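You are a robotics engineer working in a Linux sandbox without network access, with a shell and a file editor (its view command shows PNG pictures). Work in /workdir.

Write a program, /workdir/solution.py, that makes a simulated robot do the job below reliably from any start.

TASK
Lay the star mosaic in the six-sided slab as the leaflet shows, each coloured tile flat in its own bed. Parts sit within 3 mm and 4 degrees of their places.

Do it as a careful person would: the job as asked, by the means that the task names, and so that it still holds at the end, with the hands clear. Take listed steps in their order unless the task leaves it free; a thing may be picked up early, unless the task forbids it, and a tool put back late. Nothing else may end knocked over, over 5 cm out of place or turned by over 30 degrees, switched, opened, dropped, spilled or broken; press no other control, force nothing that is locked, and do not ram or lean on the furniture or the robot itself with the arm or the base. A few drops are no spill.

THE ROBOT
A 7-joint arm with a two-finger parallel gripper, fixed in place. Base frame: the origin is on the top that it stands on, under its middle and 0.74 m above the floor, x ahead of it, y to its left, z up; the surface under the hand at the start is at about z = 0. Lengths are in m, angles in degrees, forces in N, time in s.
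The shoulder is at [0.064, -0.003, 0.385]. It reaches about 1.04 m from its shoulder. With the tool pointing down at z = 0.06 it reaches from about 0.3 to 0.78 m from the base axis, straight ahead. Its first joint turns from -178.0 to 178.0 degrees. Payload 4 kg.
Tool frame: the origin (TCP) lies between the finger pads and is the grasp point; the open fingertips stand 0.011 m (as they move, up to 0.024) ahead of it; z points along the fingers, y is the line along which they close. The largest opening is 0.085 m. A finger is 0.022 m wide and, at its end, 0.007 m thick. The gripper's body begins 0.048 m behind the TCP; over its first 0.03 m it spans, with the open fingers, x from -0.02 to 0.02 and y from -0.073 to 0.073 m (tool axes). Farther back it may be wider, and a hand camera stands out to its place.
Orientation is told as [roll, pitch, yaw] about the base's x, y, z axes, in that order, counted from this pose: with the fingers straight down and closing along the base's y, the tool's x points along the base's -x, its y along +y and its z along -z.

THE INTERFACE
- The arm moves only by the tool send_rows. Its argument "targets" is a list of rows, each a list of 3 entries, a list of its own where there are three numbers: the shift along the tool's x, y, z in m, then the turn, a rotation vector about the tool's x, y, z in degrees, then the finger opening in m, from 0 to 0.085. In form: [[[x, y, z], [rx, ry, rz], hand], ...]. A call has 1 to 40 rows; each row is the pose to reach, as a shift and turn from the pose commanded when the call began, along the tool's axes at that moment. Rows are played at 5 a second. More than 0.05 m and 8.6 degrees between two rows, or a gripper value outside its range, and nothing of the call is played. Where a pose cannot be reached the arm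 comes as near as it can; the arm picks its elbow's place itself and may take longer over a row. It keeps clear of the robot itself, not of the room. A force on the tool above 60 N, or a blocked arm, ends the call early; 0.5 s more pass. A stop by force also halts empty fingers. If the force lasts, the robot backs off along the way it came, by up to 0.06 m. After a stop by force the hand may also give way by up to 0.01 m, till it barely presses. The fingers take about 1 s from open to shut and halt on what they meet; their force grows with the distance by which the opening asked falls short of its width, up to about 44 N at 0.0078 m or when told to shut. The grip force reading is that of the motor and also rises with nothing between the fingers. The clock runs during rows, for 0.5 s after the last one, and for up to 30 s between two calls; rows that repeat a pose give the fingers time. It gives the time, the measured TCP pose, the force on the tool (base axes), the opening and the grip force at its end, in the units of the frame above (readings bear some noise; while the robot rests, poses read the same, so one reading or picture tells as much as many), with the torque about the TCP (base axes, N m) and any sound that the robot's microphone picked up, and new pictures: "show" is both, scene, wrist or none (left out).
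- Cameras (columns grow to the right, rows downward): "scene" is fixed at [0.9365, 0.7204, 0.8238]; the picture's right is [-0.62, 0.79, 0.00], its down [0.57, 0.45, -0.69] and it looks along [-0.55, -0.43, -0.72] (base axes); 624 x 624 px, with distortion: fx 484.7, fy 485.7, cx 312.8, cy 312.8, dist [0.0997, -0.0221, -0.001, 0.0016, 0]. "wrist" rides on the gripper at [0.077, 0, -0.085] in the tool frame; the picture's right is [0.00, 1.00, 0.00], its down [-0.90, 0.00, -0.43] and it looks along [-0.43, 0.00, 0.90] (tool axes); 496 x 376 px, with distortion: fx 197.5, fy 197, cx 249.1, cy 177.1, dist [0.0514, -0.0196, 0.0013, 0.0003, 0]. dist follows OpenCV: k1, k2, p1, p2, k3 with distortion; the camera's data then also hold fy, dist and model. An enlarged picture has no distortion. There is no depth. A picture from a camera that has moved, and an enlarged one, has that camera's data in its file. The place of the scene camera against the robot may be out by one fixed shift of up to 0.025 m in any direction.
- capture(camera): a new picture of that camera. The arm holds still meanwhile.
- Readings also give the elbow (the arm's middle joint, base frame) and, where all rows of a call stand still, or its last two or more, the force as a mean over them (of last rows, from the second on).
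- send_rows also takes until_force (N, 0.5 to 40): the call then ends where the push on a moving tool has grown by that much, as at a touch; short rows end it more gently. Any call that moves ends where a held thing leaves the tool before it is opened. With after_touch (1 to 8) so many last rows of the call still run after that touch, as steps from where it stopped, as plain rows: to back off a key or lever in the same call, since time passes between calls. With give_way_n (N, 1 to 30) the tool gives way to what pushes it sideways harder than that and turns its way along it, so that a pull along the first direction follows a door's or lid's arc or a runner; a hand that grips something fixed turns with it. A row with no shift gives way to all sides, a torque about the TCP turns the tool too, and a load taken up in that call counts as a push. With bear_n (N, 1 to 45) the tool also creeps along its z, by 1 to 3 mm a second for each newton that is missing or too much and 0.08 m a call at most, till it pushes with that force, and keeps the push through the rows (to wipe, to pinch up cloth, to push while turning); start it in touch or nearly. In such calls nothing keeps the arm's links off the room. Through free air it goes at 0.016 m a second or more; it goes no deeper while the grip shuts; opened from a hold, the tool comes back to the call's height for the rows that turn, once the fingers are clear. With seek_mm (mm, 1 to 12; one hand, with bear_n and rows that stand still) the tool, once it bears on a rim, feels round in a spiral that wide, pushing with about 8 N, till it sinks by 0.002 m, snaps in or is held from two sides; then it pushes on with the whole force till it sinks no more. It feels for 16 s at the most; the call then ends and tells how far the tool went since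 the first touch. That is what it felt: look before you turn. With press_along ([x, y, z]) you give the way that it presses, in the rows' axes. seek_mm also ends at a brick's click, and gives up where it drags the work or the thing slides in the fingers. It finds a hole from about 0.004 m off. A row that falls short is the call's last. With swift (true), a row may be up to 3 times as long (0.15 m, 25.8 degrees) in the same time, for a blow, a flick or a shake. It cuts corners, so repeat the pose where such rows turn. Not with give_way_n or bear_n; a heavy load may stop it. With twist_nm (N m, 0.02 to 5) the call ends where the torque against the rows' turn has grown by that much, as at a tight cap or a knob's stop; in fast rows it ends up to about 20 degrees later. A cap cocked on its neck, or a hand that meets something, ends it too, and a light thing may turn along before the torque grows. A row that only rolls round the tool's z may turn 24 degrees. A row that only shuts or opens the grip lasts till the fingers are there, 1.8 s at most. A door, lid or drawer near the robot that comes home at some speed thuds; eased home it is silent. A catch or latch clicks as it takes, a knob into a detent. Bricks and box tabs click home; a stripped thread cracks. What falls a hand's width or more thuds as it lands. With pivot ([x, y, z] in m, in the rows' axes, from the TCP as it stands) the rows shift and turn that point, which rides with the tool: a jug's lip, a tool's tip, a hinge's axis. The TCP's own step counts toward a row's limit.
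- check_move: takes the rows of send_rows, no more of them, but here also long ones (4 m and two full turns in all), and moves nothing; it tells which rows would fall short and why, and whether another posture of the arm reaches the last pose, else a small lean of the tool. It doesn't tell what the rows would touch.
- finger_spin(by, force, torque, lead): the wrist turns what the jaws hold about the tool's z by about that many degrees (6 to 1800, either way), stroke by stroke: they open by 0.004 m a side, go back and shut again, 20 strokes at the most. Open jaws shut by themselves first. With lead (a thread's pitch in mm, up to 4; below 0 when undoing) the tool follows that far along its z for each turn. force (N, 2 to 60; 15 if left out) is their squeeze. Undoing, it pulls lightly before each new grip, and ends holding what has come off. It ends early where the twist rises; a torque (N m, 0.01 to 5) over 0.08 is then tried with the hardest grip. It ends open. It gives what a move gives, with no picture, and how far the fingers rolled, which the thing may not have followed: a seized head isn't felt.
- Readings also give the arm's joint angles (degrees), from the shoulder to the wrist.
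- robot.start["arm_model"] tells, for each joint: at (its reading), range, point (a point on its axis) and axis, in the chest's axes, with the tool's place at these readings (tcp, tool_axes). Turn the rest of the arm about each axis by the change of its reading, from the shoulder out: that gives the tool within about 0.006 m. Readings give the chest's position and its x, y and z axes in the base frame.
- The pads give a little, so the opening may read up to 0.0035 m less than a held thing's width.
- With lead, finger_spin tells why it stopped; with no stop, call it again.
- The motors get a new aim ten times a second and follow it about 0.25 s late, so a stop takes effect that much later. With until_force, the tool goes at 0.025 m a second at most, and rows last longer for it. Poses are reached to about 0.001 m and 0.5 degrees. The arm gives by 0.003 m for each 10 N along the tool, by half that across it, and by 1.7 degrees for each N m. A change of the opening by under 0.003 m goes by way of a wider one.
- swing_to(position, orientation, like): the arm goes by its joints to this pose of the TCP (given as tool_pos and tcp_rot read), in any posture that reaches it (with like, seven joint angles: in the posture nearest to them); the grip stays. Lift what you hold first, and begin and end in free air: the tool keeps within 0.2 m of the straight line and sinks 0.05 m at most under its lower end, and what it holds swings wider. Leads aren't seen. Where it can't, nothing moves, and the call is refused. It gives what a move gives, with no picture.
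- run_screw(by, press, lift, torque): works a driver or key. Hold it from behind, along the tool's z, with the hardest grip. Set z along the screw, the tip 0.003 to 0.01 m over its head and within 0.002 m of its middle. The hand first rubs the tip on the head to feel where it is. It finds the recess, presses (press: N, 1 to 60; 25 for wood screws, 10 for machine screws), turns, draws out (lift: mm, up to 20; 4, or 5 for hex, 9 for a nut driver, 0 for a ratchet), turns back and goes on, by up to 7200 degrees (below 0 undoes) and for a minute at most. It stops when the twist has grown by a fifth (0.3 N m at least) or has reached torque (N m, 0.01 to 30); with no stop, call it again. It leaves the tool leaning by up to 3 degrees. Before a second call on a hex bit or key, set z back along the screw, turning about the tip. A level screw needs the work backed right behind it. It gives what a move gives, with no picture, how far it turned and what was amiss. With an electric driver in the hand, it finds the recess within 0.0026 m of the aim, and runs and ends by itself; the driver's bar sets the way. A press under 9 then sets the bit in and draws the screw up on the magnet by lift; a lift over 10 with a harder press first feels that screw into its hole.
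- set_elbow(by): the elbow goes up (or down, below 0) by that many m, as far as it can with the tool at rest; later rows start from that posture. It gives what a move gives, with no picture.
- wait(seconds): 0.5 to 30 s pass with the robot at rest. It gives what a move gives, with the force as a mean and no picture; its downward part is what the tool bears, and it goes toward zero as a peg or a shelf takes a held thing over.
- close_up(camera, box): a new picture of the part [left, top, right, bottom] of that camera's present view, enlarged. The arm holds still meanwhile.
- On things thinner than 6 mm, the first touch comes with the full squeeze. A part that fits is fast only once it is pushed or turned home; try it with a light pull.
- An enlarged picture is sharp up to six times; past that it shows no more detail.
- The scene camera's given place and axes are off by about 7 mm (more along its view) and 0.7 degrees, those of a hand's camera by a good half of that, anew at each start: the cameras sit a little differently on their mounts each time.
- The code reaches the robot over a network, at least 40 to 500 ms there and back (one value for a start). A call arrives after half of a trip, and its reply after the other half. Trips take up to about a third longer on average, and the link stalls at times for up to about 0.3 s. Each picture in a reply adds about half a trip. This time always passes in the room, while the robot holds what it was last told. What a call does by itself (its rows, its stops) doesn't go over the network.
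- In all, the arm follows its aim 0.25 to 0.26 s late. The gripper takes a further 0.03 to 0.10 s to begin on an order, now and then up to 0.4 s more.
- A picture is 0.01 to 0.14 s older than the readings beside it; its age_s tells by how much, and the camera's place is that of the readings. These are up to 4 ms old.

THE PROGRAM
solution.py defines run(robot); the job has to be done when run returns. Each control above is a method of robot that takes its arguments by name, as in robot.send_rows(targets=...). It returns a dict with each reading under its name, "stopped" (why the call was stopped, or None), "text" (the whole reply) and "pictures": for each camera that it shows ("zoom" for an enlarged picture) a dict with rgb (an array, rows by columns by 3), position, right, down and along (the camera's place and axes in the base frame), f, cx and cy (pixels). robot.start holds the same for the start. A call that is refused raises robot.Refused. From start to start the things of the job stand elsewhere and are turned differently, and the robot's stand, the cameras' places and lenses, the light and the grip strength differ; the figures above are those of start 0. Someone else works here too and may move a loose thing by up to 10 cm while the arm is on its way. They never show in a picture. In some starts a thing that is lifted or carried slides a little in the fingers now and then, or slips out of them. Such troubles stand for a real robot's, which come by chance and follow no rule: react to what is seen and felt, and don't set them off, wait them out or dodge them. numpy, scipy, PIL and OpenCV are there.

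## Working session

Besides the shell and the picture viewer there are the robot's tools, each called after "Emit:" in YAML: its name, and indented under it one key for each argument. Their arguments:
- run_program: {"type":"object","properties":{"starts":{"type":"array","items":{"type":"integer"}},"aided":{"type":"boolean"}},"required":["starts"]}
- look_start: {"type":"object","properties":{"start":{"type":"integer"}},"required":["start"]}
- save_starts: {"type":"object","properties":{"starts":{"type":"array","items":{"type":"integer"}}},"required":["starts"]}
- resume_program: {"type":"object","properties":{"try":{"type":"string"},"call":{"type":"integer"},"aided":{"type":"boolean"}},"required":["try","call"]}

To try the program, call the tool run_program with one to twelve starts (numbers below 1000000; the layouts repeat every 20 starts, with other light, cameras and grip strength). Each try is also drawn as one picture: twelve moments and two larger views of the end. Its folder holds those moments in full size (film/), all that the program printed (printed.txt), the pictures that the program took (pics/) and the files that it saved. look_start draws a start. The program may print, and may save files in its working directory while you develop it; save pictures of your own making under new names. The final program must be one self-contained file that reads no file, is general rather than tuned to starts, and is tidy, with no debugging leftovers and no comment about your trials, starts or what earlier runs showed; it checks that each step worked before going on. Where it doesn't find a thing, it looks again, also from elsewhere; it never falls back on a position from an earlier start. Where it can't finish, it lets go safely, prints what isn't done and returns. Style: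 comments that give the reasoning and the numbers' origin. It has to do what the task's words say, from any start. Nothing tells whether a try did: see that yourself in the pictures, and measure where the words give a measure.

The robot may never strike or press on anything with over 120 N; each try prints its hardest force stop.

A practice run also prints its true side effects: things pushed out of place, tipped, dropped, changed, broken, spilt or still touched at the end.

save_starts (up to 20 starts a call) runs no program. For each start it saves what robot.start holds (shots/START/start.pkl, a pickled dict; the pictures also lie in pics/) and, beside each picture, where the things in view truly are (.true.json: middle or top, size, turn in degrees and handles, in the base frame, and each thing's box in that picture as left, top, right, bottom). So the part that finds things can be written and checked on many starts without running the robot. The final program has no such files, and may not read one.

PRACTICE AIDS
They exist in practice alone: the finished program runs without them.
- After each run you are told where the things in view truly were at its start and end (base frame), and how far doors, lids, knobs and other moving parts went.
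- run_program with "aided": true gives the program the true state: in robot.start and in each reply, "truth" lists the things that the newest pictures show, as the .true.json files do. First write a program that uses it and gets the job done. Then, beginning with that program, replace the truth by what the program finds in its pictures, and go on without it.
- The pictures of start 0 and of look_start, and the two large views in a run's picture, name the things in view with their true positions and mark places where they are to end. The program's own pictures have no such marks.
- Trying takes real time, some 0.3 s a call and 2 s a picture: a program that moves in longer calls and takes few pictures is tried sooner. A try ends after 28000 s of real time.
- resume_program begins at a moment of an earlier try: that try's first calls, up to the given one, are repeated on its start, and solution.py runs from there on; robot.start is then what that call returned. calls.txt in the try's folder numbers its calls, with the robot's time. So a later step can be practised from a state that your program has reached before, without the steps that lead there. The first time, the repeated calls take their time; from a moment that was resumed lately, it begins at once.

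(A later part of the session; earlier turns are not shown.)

View /workdir/view/a.png

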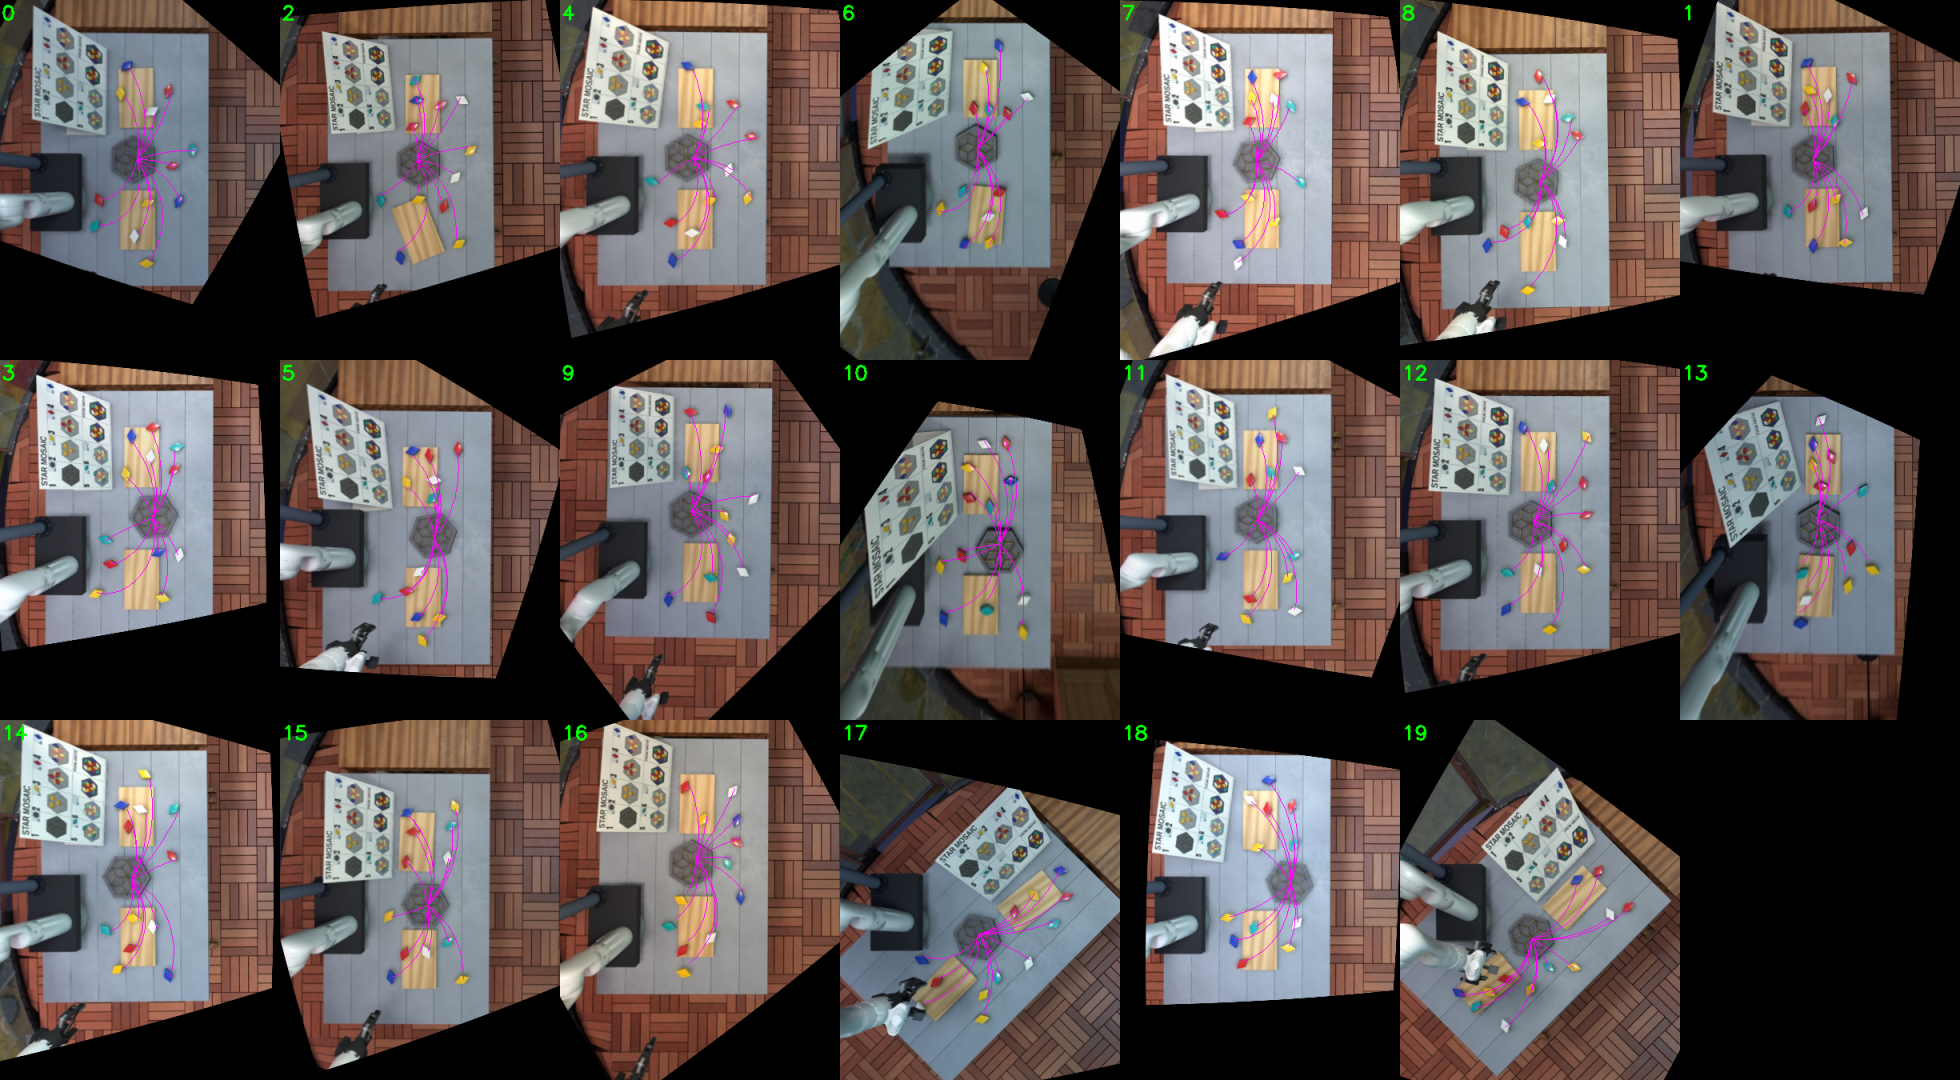

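```bash
cd /workdir && cat build.sh && wc -l dev/p*.py && cat dev/p0_head.py dev/p1_find.py
```

```text
#!/bin/bash
cd /workdir/dev; cat p0_head.py p1_find.py p2_fit.py p3_arm.py p4_job.py > ../solution.py
for f in "$@"; do cat $f.py >> ../solution.py; done
python -m py_compile ../solution.py && echo built $(wc -l < ../solution.py)
  133 dev/p0_head.py
  281 dev/p1_find.py
  276 dev/p2_fit.py
  280 dev/p3_arm.py
  729 dev/p4_job.py
 1699 total
"""Lay the star mosaic: twelve rhombic tiles into the beds of a six-sided slab.

The fixed camera says roughly where things are. The hand camera, calibrated on
the slab at the start, measures each tile on the table, in the fingers and in
its bed. Tiles stand only 5 mm apart in the mosaic, less than a finger is thick,
so each is held by its top few millimetres and let go just above its bed.
"""
import itertools
from collections import namedtuple

import cv2
import numpy as np
from scipy.spatial.transform import Rotation

# ---------------------------------------------------------------- the things
# Lengths in m, angles in degrees. Sizes were measured on enlarged pictures and
# heights by touching with the fingertips.
TILE_WIDTH = 0.0381        # between two parallel sides
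TILE_LENGTH = 0.070        # between the two clipped sharp corners
TILE_HEIGHT = 0.014
# A tile's wall from the bottom up, as (height over its middle, inset). The wide
# chamfer underneath, which leads it into a bed, is all that marks its back.
TILE_PROFILE = ((-0.007, 0.0022), (-0.0046, 0.0), (0.0062, 0.0), (0.007, 0.0008))
BOARD_HEIGHT = 0.008       # the wooden boards that some tiles lie on
SLAB_RADIUS = 0.117        # middle to outer corner
SLAB_HEIGHT = 0.0185       # top of the rim and of the brass dividers
BED_FLOOR = 0.0138
BED_SIDE = 0.050           # side of a bed, from ridge to ridge of the dividers
MOSAIC_TOP = BED_FLOOR + TILE_HEIGHT
LEAFLET_WIDTH, LEAFLET_HEIGHT = 0.42, 0.265
LEAFLET_SETBACK = 0.145    # its top edge leans this far behind its lower edge
LEAFLET_DEPTH = 0.195      # its foot reaches this far back

# The leaflet's steps 2 to 6, in order: a colour and the bearings of its beds in
# the picture "from above" (0 is the right-hand corner, counter-clockwise).
# Bearings of corners are the outer beds; those between are the star's points.
STEPS = (("yellow", (30, 150, 270)), ("red", (90, 210, 330)),
         ("blue", (0, 180)), ("teal", (60, 240)), ("white", (120, 300)))
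COLOURS = tuple(colour for colour, _ in STEPS)
BEDS = tuple((colour, angle) for colour, angles in STEPS for angle in angles)

UP = np.array([0.0, 0.0, 1.0])


def turn(vector):
    """Rotation matrix of a rotation vector given in degrees."""
    return Rotation.from_rotvec(vector, degrees=True).as_matrix()


def yawed(angle):
    return turn([0.0, 0.0, angle])


def bearing(vector):
    return np.degrees(np.arctan2(vector[1], vector[0]))


def wrap(angle, period=360.0):
    return (angle + period / 2) % period - period / 2


def flat_distance(a, b):
    return np.hypot(a[0] - b[0], a[1] - b[1])


def best_of(results):
    """Of several (score, thing) pairs, the one with the highest score."""
    return max(results, key=lambda result: result[0])


class Pose:
    """A place p and axes R (as columns); a * b chains two poses."""

    def __init__(self, p, R=None):
        self.p = np.array(p, float)
        self.R = np.eye(3) if R is None else np.array(R, float)

    def __mul__(self, other):
        return Pose(self.p + self.R @ other.p, self.R @ other.R)

    def inverse(self):
        return Pose(-self.R.T @ self.p, self.R.T)

    def apply(self, points):
        return np.asarray(points) @ self.R.T + self.p

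    def shifted(self, shift):
        return Pose(self.p + shift, self.R)

    def angle_to(self, other):
        return np.degrees(Rotation.from_matrix(self.R.T @ other.R).magnitude())

    @property
    def yaw(self):
        return bearing(self.R[:, 0])

    @property
    def tilt(self):
        return np.degrees(np.arccos(min(1.0, abs(self.R[2, 2]))))


def lying(x, y, z, yaw):
    return Pose([x, y, z], yawed(yaw))


def ring(radius, angles, z=0.0):
    a = np.radians(np.asarray(angles, float))
    return np.stack([radius * np.cos(a), radius * np.sin(a), np.full(a.shape, z)], -1)


def tile_outline(grow=0.0):
    """Corners of a tile about its middle, x along its length, counter-clockwise."""
    half_short = (TILE_WIDTH / 2 + grow) / np.cos(np.radians(30))
    x = TILE_LENGTH / 2 + grow
    y = half_short - x * np.tan(np.radians(30))
    return np.array([[x, -y, 0], [x, y, 0], [0, half_short, 0],
                     [-x, y, 0], [-x, -y, 0], [0, -half_short, 0]])


def tile_corners(tile, grow=0.0):
    """The twelve corners of a tile at this pose."""
    outline, lift = tile_outline(grow), UP * TILE_HEIGHT / 2
    return tile.apply(np.concatenate([outline + lift, outline - lift]))


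def bed_pose(slab, angle):
    """Where the middle of a tile lies in the bed at this bearing of the slab."""
    star = angle % 60 != 0
    radius = BED_SIDE * (np.sqrt(3) / 2 if star else 1.5)
    middle = ring(radius, angle, BED_FLOOR + TILE_HEIGHT / 2)
    return slab * Pose(middle, yawed(angle if star else angle + 90))


# ------------------------------------------------------------------ pictures
class View:
    """A picture and its camera; mount corrects the camera's stated pose."""

    def __init__(self, picture, mount=None):
        self.rgb = np.asarray(picture["rgb"], np.float32)
        axes = np.array([picture["right"], picture["down"], picture["along"]], float).T
        self.stated = Pose(picture["position"], Rotation.from_matrix(axes).as_matrix())
        self.pose = self.stated if mount is None else self.stated * mount
        self.f = np.array([picture["f"], picture.get("fy", picture["f"])], float)
        self.centre = np.array([picture["cx"], picture["cy"]], float)
        self.dist = np.array(picture.get("dist", np.zeros(5)), float)
        self.covered = np.zeros(self.rgb.shape[:2], np.uint8)

    def project(self, points, pose=None):
        """Pixels of points; those behind or far beside the camera go off the picture."""
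        pose = self.pose if pose is None else pose
        q = (np.asarray(points) - pose.p) @ pose.R
        depth = np.maximum(q[..., 2], 1e-3)
        x, y = q[..., 0] / depth, q[..., 1] / depth
        r2 = x * x + y * y
        k1, k2, p1, p2, k3 = self.dist
        radial = 1 + r2 * (k1 + r2 * (k2 + r2 * k3))
        pixels = np.stack([x * radial + 2 * p1 * x * y + p2 * (r2 + 2 * x * x),
                           y * radial + p1 * (r2 + 2 * y * y) + 2 * p2 * x * y], -1)
        return np.where((r2 < 3.0)[..., None], pixels * self.f + self.centre, -1e4)

    def cover(self, solids):
        """Marks the parts of the picture that these convex solids hide."""
        for corners in solids:
            pixels = self.project(corners)
            pixels = pixels[pixels[:, 0] > -1e4]
            if len(pixels) > 2:
                cv2.fillConvexPoly(self.covered, cv2.convexHull(pixels.astype(np.int32)), 1)
        return self

    def shows(self, pixels, border=0):
        rows, columns = self.covered.shape
        u, v = np.round(pixels[..., 0]).astype(int), np.round(pixels[..., 1]).astype(int)
        return ((u >= border) & (u < columns - border) & (v >= border) & (v < rows - border)
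                & (self.covered[v.clip(0, rows - 1), u.clip(0, columns - 1)] == 0))

    def pixel_size(self, point):
        return np.linalg.norm(point - self.pose.p) / self.f[0]


def sample(image, pixels):
    """Values of an image at a 2-D array of pixel places; 0 outside it."""
    pixels = pixels.astype(np.float32)
    return cv2.remap(image, pixels[..., 0], pixels[..., 1], cv2.INTER_LINEAR)


def blur(image, sigma):
    return cv2.GaussianBlur(image, (0, 0), sigma) if sigma > 0.3 else image


def ramp(x, zero, one):
    """0 at zero, 1 at one, straight between them and level beyond."""
    return np.clip((x - zero) / (one - zero), 0, 1).astype(np.float32)


class Plan:
    """A picture redrawn as from straight above, for things at height z."""

    def __init__(self, view, z, cell, low=(-0.25, -0.85), high=(1.05, 0.95)):
        self.cell, self.low = cell, np.array(low[:2], float)
        x, y = np.meshgrid(np.arange(low[0], high[0], cell), np.arange(low[1], high[1], cell))
        self.points = np.stack([x, y, np.full(x.shape, z)], -1)
        pixels = np.concatenate([view.project(part).astype(np.float32)
                                 for part in np.array_split(self.points, 1 + x.size // 20000)])
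        middle = self.points[x.shape[0] // 2, x.shape[1] // 2]
        self.rgb = sample(blur(view.rgb, 0.4 * cell / view.pixel_size(middle)), pixels)
        self.seen = view.shows(pixels)

    def stencil(self, outline, yaw, reach):
        """Mask of a turned outline, as a filter kernel that reaches so far."""
        n = int(np.ceil(reach / self.cell))
        corners = (outline @ yawed(yaw).T)[:, :2] / self.cell + n
        mask = np.zeros((2 * n + 1, 2 * n + 1), np.uint8)
        cv2.fillPoly(mask, [np.round(corners * 16).astype(np.int32)], 255, cv2.LINE_AA, 4)
        return mask.astype(np.float32) / 255


def mean_under(image, kernel):
    return cv2.filter2D(image, -1, kernel / kernel.sum(), borderType=cv2.BORDER_CONSTANT)


def table_colour(view):
    """The grey table's colour, as the commonest dull and fairly bright colour.

    It serves as the white balance, since cast and brightness vary.
    """
    plan = Plan(view, 0.0, 0.005, (0.1, -0.45), (0.75, 0.7))
    rgb = plan.rgb[plan.seen]
    top = rgb.max(-1)
    grey = rgb[(rgb.min(-1) > 0.72 * top) & (top > 0.35 * np.percentile(top, 90)) & (rgb[:, 2] > 0.95 * rgb[:, 0])]
    return np.median(grey, axis=0) if len(grey) > 100 else np.full(3, 150, np.float32)


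def colour_maps(rgb, grey):
    """For each pixel, how well (0 to 1) it suits each tile colour and the ground.

    Against the table as grey, the hues are: red 0, boards 32, yellow 44, teal
    176, blue 229. Tiles are saturated 0.5 to 0.85, boards 0.4 to 0.5, and white
    tiles 0.1, at 1.4 or more times the table's brightness.
    """
    hue, saturation, value = cv2.split(cv2.cvtColor((rgb / grey).astype(np.float32),
                                                    cv2.COLOR_RGB2HSV))

    def near(middle, width):
        return ramp(np.abs(wrap(hue - middle)), width + 6, width)

    lit = ramp(value, 0.15, 0.3)
    dull = ramp(saturation, 0.28, 0.2)
    maps = {"red": near(-4, 12) * ramp(saturation, 0.25, 0.45) * lit,
            "yellow": near(50, 12) * ramp(saturation + (hue - 40) / 60, 0.5, 0.65) * lit,
            "blue": near(230, 18) * ramp(saturation, 0.22, 0.4) * lit,
            "teal": near(176, 16) * ramp(saturation, 0.22, 0.4) * lit}
    table = ramp(saturation, 0.2, 0.12) * ramp(value, 0.45, 0.6) * ramp(value, 1.4, 1.25)
    board = near(32, 7) * ramp(saturation, 0.2, 0.3) * ramp(saturation, 0.65, 0.56)
    maps.update(table=table, board=board * ramp(value, 0.7, 0.9), dull=dull, value=value)
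    return maps


def strip_outline(grow=0.0):
    """A tile that stands on its side, as seen from above."""
    return np.array([[1, -1, 0], [1, 1, 0], [-1, 1, 0], [-1, -1, 0]]) * [0.03 + grow, TILE_HEIGHT / 2 + grow, 0]


def find_tiles(view, grey, tumbled=(), cell=0.003, z=0.016, **window):
    """Tiles in a picture, best first, as (score, colour, rough pose, on ground).

    A tile is a rhombus full of one colour with a band around it that is not.
    The band starts 6 mm out, since a slanting view also shows the tile's sides.
    For the tumbled colours a narrow strip counts too.
    """
    plan = Plan(view, z, cell, **window)
    maps = colour_maps(plan.rgb, grey)
    # Light falls off over the table, so white is judged against the table nearby.
    small = cv2.resize(np.dstack([maps["table"] * maps["value"], maps["table"]]), None,
                       fx=0.2, fy=0.2, interpolation=cv2.INTER_AREA)
    small = cv2.resize(blur(small, 0.05 / (5 * cell)), plan.seen.shape[::-1])
    level = (small[..., 0] + 0.02) / (small[..., 1] + 0.02)
    maps["white"] = maps["dull"] * ramp(maps["value"] / level, 1.1, 1.3)
    ground = np.maximum(maps["table"], maps["board"])
    shapes = list(itertools.product((tile_outline, strip_outline), range(0, 180, 10)))
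    cores = [plan.stencil(outline(-0.002), yaw, 0.052) for outline, yaw in shapes]
    bands = [plan.stencil(outline(0.016), yaw, 0.052)
             - plan.stencil(outline(0.006), yaw, 0.052) for outline, yaw in shapes]
    small, large, slack = (2 * round(size / cell) + 1 for size in (0.014, 0.05, 0.007))
    patch_size = (len(cores[0]) + slack - 1,) * 2
    found = []
    for colour in COLOURS:
        own, count = maps[colour], len(shapes) // (1 if colour in tumbled else 2)
        # The glaze mirrors the lamps: a white patch on a coloured tile counts in part.
        glazed = own if colour == "white" else np.maximum(own, 0.5 * maps["white"])
        blobs = cv2.blur(blur(glazed, 0.005 / cell), (small, small)) - cv2.blur(own, (large, large))
        blobs *= cv2.blur(own, (small, small)) > 0.15
        peaks = (blobs > 0.25) & (blobs >= cv2.dilate(blobs, np.ones((small, small), np.uint8)))
        for row, column in np.argwhere(peaks)[np.argsort(-blobs[peaks])[:25]]:
            middle = (float(column), float(row))
            inner, outer, floor = (cv2.getRectSubPix(m, patch_size, middle) for m in (glazed, own, ground))
            scores = np.array([cv2.matchTemplate(inner, core / core.sum(), cv2.TM_CCORR)
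                               - 1.5 * cv2.matchTemplate(outer, band / band.sum(), cv2.TM_CCORR)
                               for core, band in zip(cores[:count], bands)])
            k, j, i = np.unravel_index(scores.argmax(), scores.shape)
            if scores[k, j, i] > 0.45:
                x, y = plan.low + cell * (np.array([column + i, row + j]) - slack // 2)
                grounded = cv2.matchTemplate(floor, bands[k] / bands[k].sum(), cv2.TM_CCORR)[j, i]
                found.append((float(scores[k, j, i]), colour,
                              lying(x, y, z - TILE_HEIGHT / 2, shapes[k][1]), grounded > 0.5))
    found.sort(key=lambda tile: -tile[0])
    kept = []
    for tile in found:
        if all(flat_distance(tile[2].p, other[2].p) > 0.03 for other in kept):
            kept.append(tile)
    return kept


def colour_of(view, grey, tile):
    """The colour of the tile at this pose. Glare may whiten most of it, so a little colour is enough."""
    spots = tile_outline(-0.004) * np.linspace(0.2, 1, 5)[:, None, None] + UP * TILE_HEIGHT / 2
    pixels = view.project(tile.apply(spots))
    maps, seen = colour_maps(sample(view.rgb, pixels), grey), view.shows(pixels)
    return max(COLOURS, key=lambda colour: 0.15 * seen.sum() if colour == "white" else maps[colour][seen].sum())


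def shifted_sum(image, offsets, pad):
    """Sum of a padded image over these offsets (columns, rows), for every place."""
    rows, columns = image.shape[0] - 2 * pad, image.shape[1] - 2 * pad
    total = np.zeros((rows, columns), np.float32)
    for i, j in np.round(offsets).astype(int) + pad:
        total += image[j:j + rows, i:i + columns]
    return total


def brassiness(rgb):
    """Excess of red over blue in a white-balanced picture."""
    return ((rgb[..., 0] - rgb[..., 2]) / (rgb[..., 0] + rgb[..., 2] + 0.2)).astype(np.float32)


def dividers():
    """The two ends of each brass divider's ridge, in the slab's axes."""
    return [(ring(BED_SIDE, angle, SLAB_HEIGHT), end) for angle in range(0, 360, 60)
            for end in (UP * SLAB_HEIGHT,
                        *ring(BED_SIDE * np.sqrt(3), [angle - 30, angle + 30], SLAB_HEIGHT))]


def points_along(a, b, spacing):
    count = max(1, round(np.linalg.norm(b - a) / spacing))
    return a + np.outer((np.arange(count) + 0.5) / count, b - a)


def find_slab(view, grey, **window):
    """The slab as (score, rough pose): six edges, darker inside, round a brass star.

    Steps and thin lines are used instead of shades, which the arm's shadow spoils.
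    """
    cell, pad = 0.003, 42
    plan = Plan(view, SLAB_HEIGHT, cell, **window)
    rgb = plan.rgb / grey
    seen = cv2.erode(plan.seen.astype(np.float32), np.ones((7, 7), np.uint8))
    shade = blur(np.log(rgb.mean(-1) + 0.15).astype(np.float32), 1.0)
    slope_y, slope_x = np.gradient(shade)
    dull = ramp(np.ptp(rgb, axis=-1) / (rgb.max(-1) + 0.05), 0.35, 0.2)
    brass = brassiness(rgb)
    lines = np.pad(blur(ramp(brass - cv2.medianBlur(brass, 5), 0.0, 0.05), 0.8) * seen, pad)
    star = np.concatenate([points_along(a, b, 0.01)[1:-1] for a, b in dividers()])
    best = (-1.0, None)
    for yaw in range(0, 60, 3):
        score = shifted_sum(lines, (star @ yawed(yaw).T)[:, :2] / cell, pad) / len(star)
        for angle in range(yaw, yaw + 360, 60):
            x, y, _ = ring(1.0, angle + 30)
            rise = slope_x * x + slope_y * y - 2 * np.abs(slope_y * x - slope_x * y)
            side = points_along(*ring(SLAB_RADIUS, [angle, angle + 60]), 0.012)[:, :2] / cell
            score += shifted_sum(np.pad(ramp(rise, 0.0, 0.03) * seen, pad), side, pad) / (6 * len(side))
            score += (shifted_sum(np.pad(dull, pad), 0.92 * side, pad) / len(side) - 1) / 12
        row, column = np.unravel_index(score.argmax(), score.shape)
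        if score[row, column] > best[0]:
            best = (float(score[row, column]), lying(*plan.points[row, column, :2], 0.0, yaw))
    return best


def find_leaflet(view, grey):
    """The leaflet as (score, pose): middle of its lower edge, x along the print.

    It is known by its two rows of four dark drawings on a leaning white sheet;
    the score is the correlation of that pattern with the picture.
    """
    across = np.linspace(-0.202, 0.202, 17)
    shares = np.array([0.04, 0.2, 0.36, 0.44, 0.52, 0.633, 0.76, 0.86])
    # Brightness of the drawings against the paper, in the two rows that cross them.
    pattern = np.ones((len(shares), len(across)))
    for row, shades in ((1, (0.6, 0.6, 0.4, 0.4)), (5, (0.35, 0.6, 0.6, 0.6))):
        for panel, shade in enumerate(shades):
            pattern[row, 4 * panel + 1:4 * panel + 4] = shade
    pattern = (pattern - pattern.mean()) / pattern.std()
    cell, pad = 0.008, 40
    plans = [Plan(view, share * LEAFLET_HEIGHT, cell) for share in shares]
    layers = [np.pad(np.where(plan.seen, (plan.rgb / grey).mean(-1), 0.85).astype(np.float32), pad,
                     constant_values=0.85) for plan in plans]
    rows, columns = plans[0].seen.shape
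    best = (-1.0, None)
    for yaw in range(0, 360, 4):
        total, squares, match = np.zeros((3, rows, columns), np.float32)
        for layer, share, weights in zip(layers, shares, pattern):
            offsets = np.outer(across, yawed(yaw)[:2, 0]) + share * LEAFLET_SETBACK * yawed(yaw)[:2, 1]
            for (i, j), weight in zip(np.round(offsets / cell).astype(int) + pad, weights):
                part = layer[j:j + rows, i:i + columns]
                total += part
                squares += part * part
                match += np.float32(weight) * part
        mean = total / pattern.size
        spread = np.sqrt(np.maximum(squares / pattern.size - mean ** 2, 0) + 0.07 ** 2)
        score = match / pattern.size / spread * (mean > 0.65)
        row, column = np.unravel_index(score.argmax(), score.shape)
        if score[row, column] > best[0]:
            best = (float(score[row, column]), lying(*plans[0].points[row, column, :2], 0.0, yaw))
    return best
```

```bash
cd /workdir && cat dev/p2_fit.py dev/p3_arm.py
```

```text
# ------------------------------------------------------ fitting shapes to edges
class Marks:
    """Points on a model's edges and where one picture shows those edges."""

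    def __init__(self, view, image, pose, points, tangents, outwards, reach, kind, span=0.002):
        """Searches up to reach (m) across each edge, averaging span (m) along it.

        kind is "step" for any change of colour, "fall" for a drop of the image
        going outward, and "line" for the middle of a bright stripe.
        """
        self.view, self.points = view, points
        placed = pose.apply(points)
        pixels = view.project(placed)
        along = view.project(placed + span * tangents @ pose.R.T) - pixels
        normals = along[:, ::-1] * [1, -1] / (np.linalg.norm(along, axis=1, keepdims=True) + 1e-9)
        out = view.project(placed + 0.001 * outwards @ pose.R.T) - pixels
        self.normals = normals * np.where((normals * out).sum(1) < 0, -1, 1)[:, None]
        self.scale = np.linalg.norm(placed - view.pose.p, axis=1) / view.f[0]
        limit = max(reach / self.scale.mean(), 1.5)
        step = max(0.5, limit / 16)
        offsets = step * np.arange(-round(limit / step) - 3, round(limit / step) + 4)
        grid = (pixels[:, None, None] + offsets[None, :, None, None] * self.normals[:, None, None]
                + np.linspace(-1, 1, 7)[None, None, :, None] * along[:, None, None])
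        profile = sample(image, grid.reshape(len(points), -1, 2))
        profile = profile.reshape(*grid.shape[:3], -1).mean(2)
        slope = (profile[:, 4:] - profile[:, :-4])
        if kind == "line":
            wide = max(1, round(0.001 / self.scale.mean() / step))
            strength = cv2.GaussianBlur(profile[..., 0], (6 * wide + 1, 1), wide)[:, 2:-2]
            strength = strength - strength.min(1, keepdims=True)
        else:
            strength = np.linalg.norm(slope, axis=2) if kind == "step" else -slope[..., 0]
        offsets = offsets[2:-2]
        left, middle, right = strength[:, :-2], strength[:, 1:-1], strength[:, 2:]
        merit = middle * (middle >= left) * (middle > right) * np.exp(-0.7 * (offsets[1:-1] / limit) ** 2)
        k = merit.argmax(1)
        a, b, c = (part[np.arange(len(points)), k] for part in (left, middle, right))
        shift = offsets[k + 1] + step * np.clip(0.5 * (a - c) / np.minimum(a - 2 * b + c, -1e-9), -0.5, 0.5)
        self.found = pixels + shift[:, None] * self.normals
        self.visible = view.shows(pixels, 2) & view.shows(self.found, 2)
        self.strength = b * (merit.max(1) > 0)
        self.worth = self.weights = np.ones(len(points))

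    def weigh(self, faint, clear, worth=1.0):
        self.worth = self.visible * worth
        self.weights = ramp(self.strength, faint, clear) * self.worth
        return self

    def misses(self, pose, camera=None):
        """How far (m) each model point lies from its edge, for these poses."""
        pixels = self.view.project(pose.apply(self.points), camera)
        return ((pixels - self.found) * self.normals).sum(1) * self.scale

    def agreement(self, pose):
        """Worth of the points with an edge within 0.5 mm or a pixel, and of all in view."""
        close = np.abs(self.misses(pose)) < np.maximum(0.0005, self.scale)
        return np.array([self.worth[close & (self.weights > 0.2 * self.worth)].sum(), self.worth.sum()])


def robust_fit(misses, size, scale, stiffness):
    """Gauss-Newton steps from zero with Cauchy weights, so stray edges count little.

    misses(x) gives residuals and their weights; stiffness pulls each x to zero.
    """
    x = np.zeros(size)
    for _ in range(4):
        residuals, weights = misses(x)
        jacobian = np.array([misses(x + 1e-2 * unit)[0] - residuals for unit in np.eye(size)]).T / 1e-2
        weights = weights / (1 + (residuals / scale) ** 2) / scale ** 2
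        normal = jacobian.T @ (weights[:, None] * jacobian) + np.diag(stiffness)
        x -= np.linalg.solve(normal, jacobian.T @ (weights * residuals) + stiffness * x)
    return x


def nudged(pose, x):
    """The pose shifted by x[:3] mm and turned by x[3:] degrees, in its own axes."""
    return pose * Pose(x[:3] / 1000, turn(x[3:6]))


# How far a fit may well move a pose, in mm and degrees: any way, or only on a level.
FREE = np.array([9, 9, 9, 9, 9, 9])
FLAT = np.array([9, 9, 1e-3, 1e-3, 1e-3, 9])


def refit(pose, marks, scale, freedom):
    """The pose that best suits the marks; freedom is the likely change in mm and degrees."""
    weights = np.concatenate([m.weights for m in marks])

    def misses(x):
        trial = nudged(pose, x)
        return np.concatenate([m.misses(trial) for m in marks]), weights

    return nudged(pose, robust_fit(misses, 6, scale, 1 / np.square(freedom)))


def tile_edges(face_up):
    """Points on a tile's edges: rows of place, direction and the normals of both faces."""
    profile = TILE_PROFILE if face_up else [(-z, inset) for z, inset in TILE_PROFILE[::-1]]
    rings = np.array([tile_outline(-inset) + z * UP for z, inset in profile])
    walls = np.cross(np.roll(rings, -1, 1)[:-1] - rings[:-1], rings[1:] - rings[:-1])
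    walls /= np.linalg.norm(walls, axis=-1, keepdims=True)
    normals = np.concatenate([np.tile(-UP, (1, 6, 1)), walls, np.tile(UP, (1, 6, 1))])
    edges = []
    for k in range(6):
        edges += [(rings[j, k], rings[j, (k + 1) % 6], normals[j, k], normals[j + 1, k]) for j in range(4)]
        edges.append((rings[1, k], rings[2, k], normals[2, k - 1], normals[2, k]))
    return np.array([(point, (b - a) / np.linalg.norm(b - a), first, second)
                     for a, b, first, second in edges for point in points_along(a, b, 0.0045)])


TILE_EDGES = {face_up: tile_edges(face_up) for face_up in (True, False)}


def tile_image(view, colour, grey):
    """An image that is high on a tile of this colour and lower around it."""
    rgb = blur(view.rgb, 1.0) / grey
    red, green, blue = cv2.split(rgb)
    if colour == "white":
        return np.log(rgb.min(-1) + 0.15).astype(np.float32)
    excess = {"yellow": 0.25 * red + 0.75 * green - blue, "red": red - 1.3 * green + 0.3 * blue,
              "blue": blue - (red + green) / 2, "teal": (green + blue) / 2 - red}[colour]
    return (excess / (rgb.max(-1) + 0.25)).astype(np.float32)


class TileFit:
    """Fits a tile's pose to an enlarged picture."""

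    def __init__(self, view, colour, grey, face_up=True):
        self.view, self.face_up = view, face_up
        self.own = tile_image(view, colour, grey)
        # On a log scale an edge is as strong in shadow as in light.
        self.logs = np.log(blur(view.rgb, 0.8) + 25)

    def marks(self, pose, reach, guide=None):
        """Marks on all edges in sight, or for a rough search on the guiding ones."""
        points, tangents, lower, upper = TILE_EDGES[self.face_up].transpose(1, 0, 2)
        sight = pose.inverse().apply(self.view.pose.p) - points
        sight /= np.linalg.norm(sight, axis=1, keepdims=True)
        facing = np.array([(lower * sight).sum(1), (upper * sight).sum(1)])
        outline = (facing.min(0) < 0) & (facing.max(0) > 0)
        # The wall's upper edge shows within the outline too, unless it is seen at a glance.
        crease = (np.abs(lower[:, 2]) < 0.1) & (upper[:, 2] > 0.1) & (facing.min(0) > 0.1)
        top = crease | (outline & (upper[:, 2] > 0.1))
        chosen = {"outline": outline, "top": top, None: outline | crease}[guide]
        outwards = np.where(outline[:, None], lower + upper, lower - upper)
        outwards -= sight * (outwards * sight).sum(1, keepdims=True)
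        image, kind = (self.own, "fall") if guide else (self.logs, "step")
        marks = Marks(self.view, image, pose, points[chosen], tangents[chosen], outwards[chosen], reach, kind)
        return marks.weigh(0.01, 0.06) if guide else marks.weigh(0.015, 0.08, np.where(outline[chosen], 1, 0.3))

    def fit(self, guess, reach=0.006, freedom=FREE):
        """(Share of the edges in view that agree, pose), starting from a pose up to reach off.

        Height and tilt show only faintly, so they are let loose as the search narrows.
        A shaded side may be as grey as the table; then it is the top that stands out.
        """
        results = []
        for guide in ("outline", "top"):
            pose = guess
            for search, loose in ((0.006, 1), (0.004, 2), (0.0025, 4), (0.0015, 8),
                                  (0.001, 8), (0.0007, 8), (0.0006, 8)):
                if search <= reach:
                    marks = self.marks(pose, search, guide if search > 0.001 else None)
                    pose = refit(pose, [marks], search / 3, np.minimum(freedom, [9, 9, loose, loose, loose, 9]))
            agreeing, in_view = marks.agreement(pose)
            results.append((agreeing / max(in_view, 24), pose))
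            if results[0][0] > 0.95:
                break
        return best_of(results)

    def at_height(self, pose, z):
        """The pose laid level and slid along the line of sight to this height."""
        sight = pose.p - self.view.pose.p
        return lying(*(pose.p + sight * (z - pose.p[2]) / sight[2]), pose.yaw)

    def best(self, guesses, levels):
        """The best fit: level at one of the likely heights, unless a free one is clearly better.

        A known height is more exact than what the picture alone tells.
        """
        level = best_of([self.fit(self.at_height(guesses[0], z), freedom=FLAT) for z in levels])
        free = (0.0, None)
        for guess in [level[1]] + guesses:
            if max(level[0], free[0]) < 0.92:
                free = best_of([free, self.fit(guess)])
        return free if free[0] > level[0] + 0.1 else level


def shows_its_back(view, tile):
    """Whether a view from above shows the wide chamfer's inner edge round most of the tile.

    The change of shade 2.2 mm inside the outline is set against that further in.
    It is under 0.007 on a face, and from 0.03 (white) upward on a back.
    """
    outline, logs, excess = tile_outline(), np.log(view.rgb + 25), []
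    for k in (1, 2, 4, 5):
        a, b = outline[k], outline[(k + 1) % 6]
        inward = np.outer(np.arange(0.0014, 0.0046, 0.0001), np.cross(UP, b - a) / np.linalg.norm(b - a))
        grid = np.linspace(a, b, 80)[10:-10, None] + inward + UP * TILE_HEIGHT / 2
        profiles = sample(logs, view.project(tile.apply(grid))).reshape(4, 15, -1, 3).mean(1)
        change = np.linalg.norm(profiles[:, 6:] - profiles[:, :-6], axis=2)
        excess += list(change[:, :11].max(1) - change[:, -11:].max(1))
    return np.percentile(excess, 25) > 0.018


DIVIDER = np.array([[-0.0015, BED_FLOOR], [-0.0015, 0.0165], [0, SLAB_HEIGHT],
                    [0.0015, 0.0165], [0.0015, BED_FLOOR]])     # cross-section of a brass strip


def slab_marks(view, grey, slab, reach):
    """Marks on the slab's outer edge and on the middle of its brass dividers."""
    eye = slab.inverse().apply(view.pose.p)
    rim, brass = [], []
    for angle in range(0, 360, 60):
        a, b = ring(SLAB_RADIUS, [angle, angle + 60], SLAB_HEIGHT)
        tangent, outward = (b - a) / SLAB_RADIUS, ring(1.0, angle + 30)
        # Where the outer wall is only just in view, its two edges run together.
        if not 0 < (eye - a) @ outward < 0.12 * eye[2]:
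            rim += [(*point, *tangent, *outward) for point in points_along(a, b, 0.008)]
    for a, b in dividers():
        tangent = (b - a) / BED_SIDE
        across = np.cross(tangent, UP)
        # Seen aslant, the strip's wall shows too and shifts the middle of the stripe.
        slant = (eye - a) @ across / (eye[2] - SLAB_HEIGHT)
        seen = DIVIDER[:, 0] + (SLAB_HEIGHT - DIVIDER[:, 1]) * slant
        shift = across * (seen.min() + seen.max()) / 2
        brass += [(*(point + shift), *tangent, *across) for point in points_along(a, b, 0.007)[1:-1]]
    rgb = blur(view.rgb, 0.8) / grey
    marks = []
    for rows, image, kind, faint, clear in ((rim, np.log(rgb + 0.15), "step", 0.015, 0.1),
                                            (brass, brassiness(rgb), "line", 0.02, 0.1)):
        rows = np.array(rows)
        search = max(reach, 0.003) if kind == "line" else reach
        marks.append(Marks(view, image.astype(np.float32), slab, rows[:, :3], rows[:, 3:6],
                           rows[:, 6:], search, kind, 0.003).weigh(faint, clear))
    return marks


def fit_slab(view, grey, slab, reach, freedom=FLAT):
    """(Share of the edges in view that agree, pose) of the slab."""
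    for search in (0.012, 0.008, 0.005, 0.003, 0.0015, 0.001):
        if search <= reach:
            marks = slab_marks(view, grey, slab, search)
            slab = refit(slab, marks, search / 3, freedom)
    agreeing, in_view = sum(m.agreement(slab) for m in marks)
    return agreeing / max(in_view, 40), slab


def calibrate(views, grey, slabs):
    """The hand camera's error on its mount, from several views of the slab.

    The error turns and shifts with the hand while the slab stays put, which tells
    them apart. slabs holds the slab's apparent pose in each view. Gives the share of
    edges that agree, the mount correction and the slab's pose.
    """
    mount, poses = Pose([0, 0, 0]), slabs
    slab = lying(*slabs[0].p[:2], 0.0, slabs[0].yaw)
    for search, scale in ((0.003, 0.004), (0.003, 0.001), (0.0015, 0.0005), (0.001, 0.0003)):
        marks = [m for view, pose in zip(views, poses) for m in slab_marks(view, grey, pose, search)]
        weights = np.concatenate([m.weights for m in marks])

        def unpack(x):
            return nudged(mount, x[:6]), nudged(slab, np.array([x[6], x[7], 0, 0, 0, x[8]]))

        def misses(x):
            trial_mount, trial_slab = unpack(x)
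            return np.concatenate([m.misses(trial_slab, m.view.stated * trial_mount) for m in marks]), weights

        mount, slab = unpack(robust_fit(misses, 9, scale, 1 / np.square([9, 9, 9, 0.3, 0.3, 0.3, 30, 30, 10])))
        poses = [slab] * len(views)
        for view in views:
            view.pose = view.stated * mount
    agreeing, in_view = sum(m.agreement(slab) for m in marks)
    return agreeing / max(in_view, 1), mount, slab


# ------------------------------------------------------------------- the arm
# From the arm model in robot.start: the first joint's axis, the shoulder, and
# the wrist joint's distance behind the TCP.
AXIS = np.array([0.06, 0.0, 0.0])
SHOULDER = np.array([0.06, 0.0, 0.385])
WRIST_BACK = 0.3095
UPPER_ARM, FOREARM = 0.421, 0.314
# The elbow's range lets the wrist lie 0.237 to 0.735 m from the shoulder.
WRIST_SPAN = (0.248, 0.722)
# Joint 7 is at its stop when the camera is on the robot's side of the hand
# (spin 0 or -360) and in mid-range when it is on the far side (-180).
SPIN_RANGE = (-335.0, -25.0)
# Joint 6 ends at 117; bent the other way, past straight, the wrist may come back upside down.
BEND_RANGE = (-12.0, 112.0)
POINTING_DOWN = np.diag([-1.0, 1.0, -1.0])
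FINGER_WIDTH = 0.022
OPEN, SHUT = 0.085, 0.0


def tip_lead(opening):
    """How far the fingertips stand ahead of the TCP; found by touching the table."""
    return np.interp(opening, [0, 0.02, 0.038, 0.045, 0.06, 0.07, 0.085],
                     [0.0238, 0.0238, 0.0226, 0.0217, 0.019, 0.0162, 0.0108])


def to_polar(pose):
    """A tool pose as bearing, radius, height, spin and lean about the first joint."""
    azimuth = bearing(pose.p - AXIS)
    relative = yawed(-azimuth) @ pose.R @ POINTING_DOWN
    hinge = np.cross(UP, relative[:, 2])
    sine = np.linalg.norm(hinge)
    lean = hinge / max(sine, 1e-9) * np.degrees(np.arctan2(sine, relative[2, 2]))
    spin = bearing((turn(-lean) @ relative)[:, 0]) % 360 - 360
    return np.array([azimuth, flat_distance(pose.p, AXIS), pose.p[2], spin, lean[0], lean[1]])


def from_polar(polar):
    azimuth, radius, z, spin, lean_x, lean_y = polar
    return Pose(AXIS + ring(radius, azimuth, z),
                yawed(azimuth) @ turn([lean_x, lean_y, 0]) @ yawed(spin) @ POINTING_DOWN)


def wrist_of(pose):
    return pose.p - WRIST_BACK * pose.R[:, 2]


def elbow_circle(pose):
    """The elbow's possible places: their middle, and the radii to the top and the side."""
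    arm = wrist_of(pose) - SHOULDER
    span = np.linalg.norm(arm)
    along = min((UPPER_ARM ** 2 - FOREARM ** 2 + span ** 2) / (2 * span), UPPER_ARM)
    side = np.cross(arm, UP)
    side *= np.sqrt(UPPER_ARM ** 2 - along ** 2) / np.linalg.norm(side)
    return SHOULDER + arm * along / span, np.cross(side, arm / span), side


def forearm_shape(pose):
    """Balls (x, y, z, radius) where the forearm may be; the more the hand leans,
    the further the arm swings its elbow aside."""
    middle, top, side = elbow_circle(pose)
    swing = np.radians(min(50 + pose.tilt, 100)) * np.linspace(-1, 1, 5)[:, None]
    elbows = middle + np.cos(swing) * top + np.sin(swing) * side
    points = np.linspace(wrist_of(pose), elbows, 5).reshape(-1, 3)
    return np.column_stack([points, np.full(len(points), 0.055)])


def wrist_bend(pose):
    """How far the hand points inward of the forearm's line, with the elbow at the top."""
    middle, top, side = elbow_circle(pose)
    forearm, hand = wrist_of(pose) - middle - top, pose.R[:, 2]
    return np.degrees(np.arctan2(np.cross(hand, forearm) @ side / np.linalg.norm(side), hand @ forearm))


def in_reach(pose):
    span = np.linalg.norm(wrist_of(pose) - SHOULDER)
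    return (WRIST_SPAN[0] <= span <= WRIST_SPAN[1] and SPIN_RANGE[0] <= to_polar(pose)[3] <= SPIN_RANGE[1]
            and BEND_RANGE[0] <= wrist_bend(pose) <= BEND_RANGE[1])


def pulled_into_reach(pose):
    """The pose, shifted level just so far that the elbow can serve it."""
    arm = wrist_of(pose) - SHOULDER
    span = np.clip(np.linalg.norm(arm), *WRIST_SPAN)
    level = np.hypot(*arm[:2])
    wanted = np.sqrt(max(span ** 2 - arm[2] ** 2, 0))
    return pose.shifted(arm * [1, 1, 0] * (wanted / level - 1))


def backed_off(pose, distance):
    return pose.shifted(-distance * pose.R[:, 2])


def straight(start, goal, step=0.04, turn_step=8.0):
    """Rows along a straight line, within the limits for one row."""
    twist = Rotation.from_matrix(goal.R @ start.R.T).as_rotvec(degrees=True)
    count = int(max(np.linalg.norm(goal.p - start.p) / step, np.linalg.norm(twist) / turn_step)) + 1
    return [Pose(start.p + share * (goal.p - start.p), turn(share * twist) @ start.R)
            for share in np.arange(1, count + 1) / count]


def hand_shape(opening):
    """The hand as balls (x, y, z, radius) in tool axes, from its data and side views."""
    lead, half = tip_lead(opening), opening / 2
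    balls = [(0, 0, -0.09, 0.045), (0, 0, -0.14, 0.045), (0, 0, -0.2, 0.045),
             (0, 0, -0.26, 0.05), (0, 0, -0.31, 0.06), (0.087, 0, -0.108, 0.026),
             (-0.045, 0, -0.12, 0.025)]
    for side in (-1, 1):
        balls += [(0, side * (half + 0.012), lead - 0.055, 0.018), (0, side * 0.058, -0.07, 0.018),
                  (0.06, side * 0.03, -0.165, 0.028)]
        for x in (-FINGER_WIDTH / 2, 0, FINGER_WIDTH / 2):
            balls += [(x, side * half, lead, 0), (x, side * (half + 0.0075), lead, 0),
                      (x, side * (half + 0.014), lead - 0.016, 0)]
    return np.array(balls)


def hand_outline(opening):
    """Convex solids (tool axes) that cover the hand in its camera's picture."""
    lead, half = tip_lead(opening) + 0.002, opening / 2
    solids = [[(x, side * y, -0.047) for x, y in ((0.022, 0.07), (-0.06, 0.115)) for side in (-1, 1)]]
    for side in (-1, 1):
        knuckle = [(x, side * y, lead - 0.04) for x in (-0.014, 0.014) for y in (half - 0.002, half + 0.025)]
        tip = [(x, side * y, lead) for x in (-0.013, 0.013) for y in (half - 0.002, half + 0.012)]
        root = [(x, side * y, -0.048) for x in (-0.02, 0.022) for y in (0.01, 0.072)]
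        solids += [tip + knuckle, knuckle + root]
    return solids


def grip_on(side, pitch, depth):
    """The tool's pose in a tile's axes, closing along the bearing side.

    The hand leans by pitch about its closing line, the lower corner of each
    fingertip is depth below the tile's top, and the part of the pads that
    touches is centred on the tile, so that it hangs level.
    """
    y = ring(1.0, side)
    z = turn(pitch * y) @ -UP
    x = np.cross(y, z)
    tip = UP * (TILE_HEIGHT / 2 - depth + FINGER_WIDTH / 2 * abs(x[2]))
    across, back = np.meshgrid(np.linspace(-0.5, 0.5, 23) * FINGER_WIDTH, np.linspace(0, 0.02, 41))
    pad = tip + np.outer(across, x) - np.outer(back, z)
    tip = tip - pad[pad[:, 2] < TILE_HEIGHT / 2].mean(0) * [1, 1, 0]
    return Pose(tip - tip_lead(TILE_WIDTH if side else TILE_LENGTH) * z, np.array([x, y, z]).T)


def prism_gap(points, pose, normals, half_width, top):
    """Distance of points from an upright prism with sides at these bearings."""
    local = pose.inverse().apply(points)
    sideways = np.abs(local @ ring(1.0, normals).T).max(-1) - half_width
    return np.maximum(sideways, local[..., 2] - top)


def leaflet_gap(points, leaflet):
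    """Distance of points from the wedge that the leaflet and its foot fill."""
    x, y, z = np.moveaxis(leaflet.inverse().apply(points), -1, 0)
    face = (z * LEAFLET_SETBACK - y * LEAFLET_HEIGHT) / np.hypot(LEAFLET_SETBACK, LEAFLET_HEIGHT)
    outside = np.stack([np.abs(x) - LEAFLET_WIDTH / 2,
                        np.maximum.reduce([face, z - LEAFLET_HEIGHT, y - LEAFLET_DEPTH, -y])])
    return np.linalg.norm(np.maximum(outside, 0), axis=0) + np.minimum(outside.max(0), 0)


class Arm:
    """Moves in base-frame poses. Rows are reckoned from the measured pose, so an
    early stop or a row that falls short leaves no error behind."""

    def __init__(self, robot):
        self.robot = robot
        self.opening = OPEN
        self.note(robot.start)

    def note(self, reply):
        self.reply = reply
        rotation = Rotation.from_euler("xyz", reply["tcp_rot"], degrees=True).as_matrix()
        self.pose = Pose(reply["tool_pos"], rotation @ POINTING_DOWN)

    @property
    def gap(self):
        return self.reply["opening"]

    def targets(self, poses):
        """Poses as rows; a turn that goes on past half a circle keeps its sense."""
        rows, last = [], np.zeros(3)
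        for pose in poses:
            step = self.pose.inverse() * pose
            short = Rotation.from_matrix(step.R).as_rotvec(degrees=True)
            long = short * (1 - 360 / max(np.linalg.norm(short), 1e-6))
            last = long if np.linalg.norm(long - last) < np.linalg.norm(short - last) - 1 else short
            rows.append([step.p.tolist(), last.tolist(), float(self.opening)])
        return rows

    def follow(self, poses, opening=None, **options):
        """Plays the poses as rows; true if the arm came to the last one."""
        if opening is not None:
            self.opening = opening
        for first in range(0, len(poses), 21):       # 21 rows turn by under half a circle
            part = poses[first:first + 21]
            lead_in = straight(self.pose, part[0], 0.048)[:-1]
            try:
                self.note(self.robot.send_rows(targets=self.targets(lead_in + part)[:40], **options))
            except self.robot.Refused:
                return False
            if (self.reply["stopped"] or np.linalg.norm(self.pose.p - part[-1].p) > 0.012
                    or self.pose.angle_to(part[-1]) > 3):
                return False
        return True

    def line(self, goal, opening=None, step=0.04, **options):
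        return self.follow(straight(self.pose, goal, step), opening, **options)

    def feel(self, goal, force=4.0):
        """A slow straight move that ends at a touch; true if nothing was touched."""
        return self.line(goal, step=0.004, until_force=force)

    def settle(self, goal):
        """The joints stick, by up to 2 mm at the tool; small corrections take that out."""
        for _ in range(3):
            if flat_distance(self.pose.p, goal.p) < 0.0011 and abs(self.pose.p[2] - goal.p[2]) < 0.0007:
                break
            if not self.feel(goal):
                return False
        return True

    def grip(self, opening):
        self.follow([self.pose], opening)

    def raise_elbow(self):
        """The elbow drifts aside as the hand spins; at its highest it is clear of everything."""
        middle, top, _ = elbow_circle(self.pose)
        sunk = middle[2] + top[2] - self.reply["elbow"][2]
        if sunk > 0.03:
            self.note(self.robot.set_elbow(by=float(sunk)))

    @property
    def wrist_inverted(self):
        joints = self.reply["joint angles"]
        return abs(joints[4]) > 90 and joints[5] < 0

    def right_wrist(self):
        """Swings into the twin posture, with joints 5 and 7 half a turn on and joint 6 mirrored."""
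        like = np.array(self.reply["joint angles"], float)
        like[[4, 6]] = wrap(like[[4, 6]] + 180)
        like[5] *= -1
        try:
            self.note(self.robot.swing_to(position=self.reply["tool_pos"], orientation=self.reply["tcp_rot"],
                                          like=like.tolist()))
        except self.robot.Refused:
            pass               # the arm works on as it is, within narrower limits

    def can_follow(self, poses):
        poses = poses[::-1][::len(poses) // 40 + 1][::-1]
        try:
            return "short" not in self.robot.check_move(targets=self.targets(poses))["text"]
        except self.robot.Refused:
            return False

    @property
    def spin(self):
        """The spin counted from the joint readings, so a full turn is not lost."""
        joints = self.reply["joint angles"]
        rough = joints[6] + joints[4] * np.cos(np.radians(joints[5])) - 180
        return rough + wrap(to_polar(self.pose)[3] - rough)

    def route(self, goal, height, timing=1.0):
        """Rows up to the height, round the first joint, and down to the goal.

        Going round keeps clear of the robot's own stand. With a timing above 1
        the hand does its spinning late, with one below 1 early.
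        """
        start, end = to_polar(self.pose), to_polar(goal)
        start[3] = self.spin
        start[2], end[2] = max(start[2], height), max(end[2], height)
        shares = np.linspace(0, 1, 41)[:, None] ** [1, 1, 1, timing, 1, 1]
        corners = [pulled_into_reach(from_polar(polar)) for polar in start + shares * (end - start)]
        dense = [self.pose]
        for corner in corners + [goal]:
            dense += straight(dense[-1], corner, 0.01, 2)
        rows = [self.pose]
        for pose, following in zip(dense, dense[1:]):
            if np.linalg.norm(following.p - rows[-1].p) > 0.045 or following.angle_to(rows[-1]) > 8:
                rows.append(pose)
        return rows[1:] + [goal]
```

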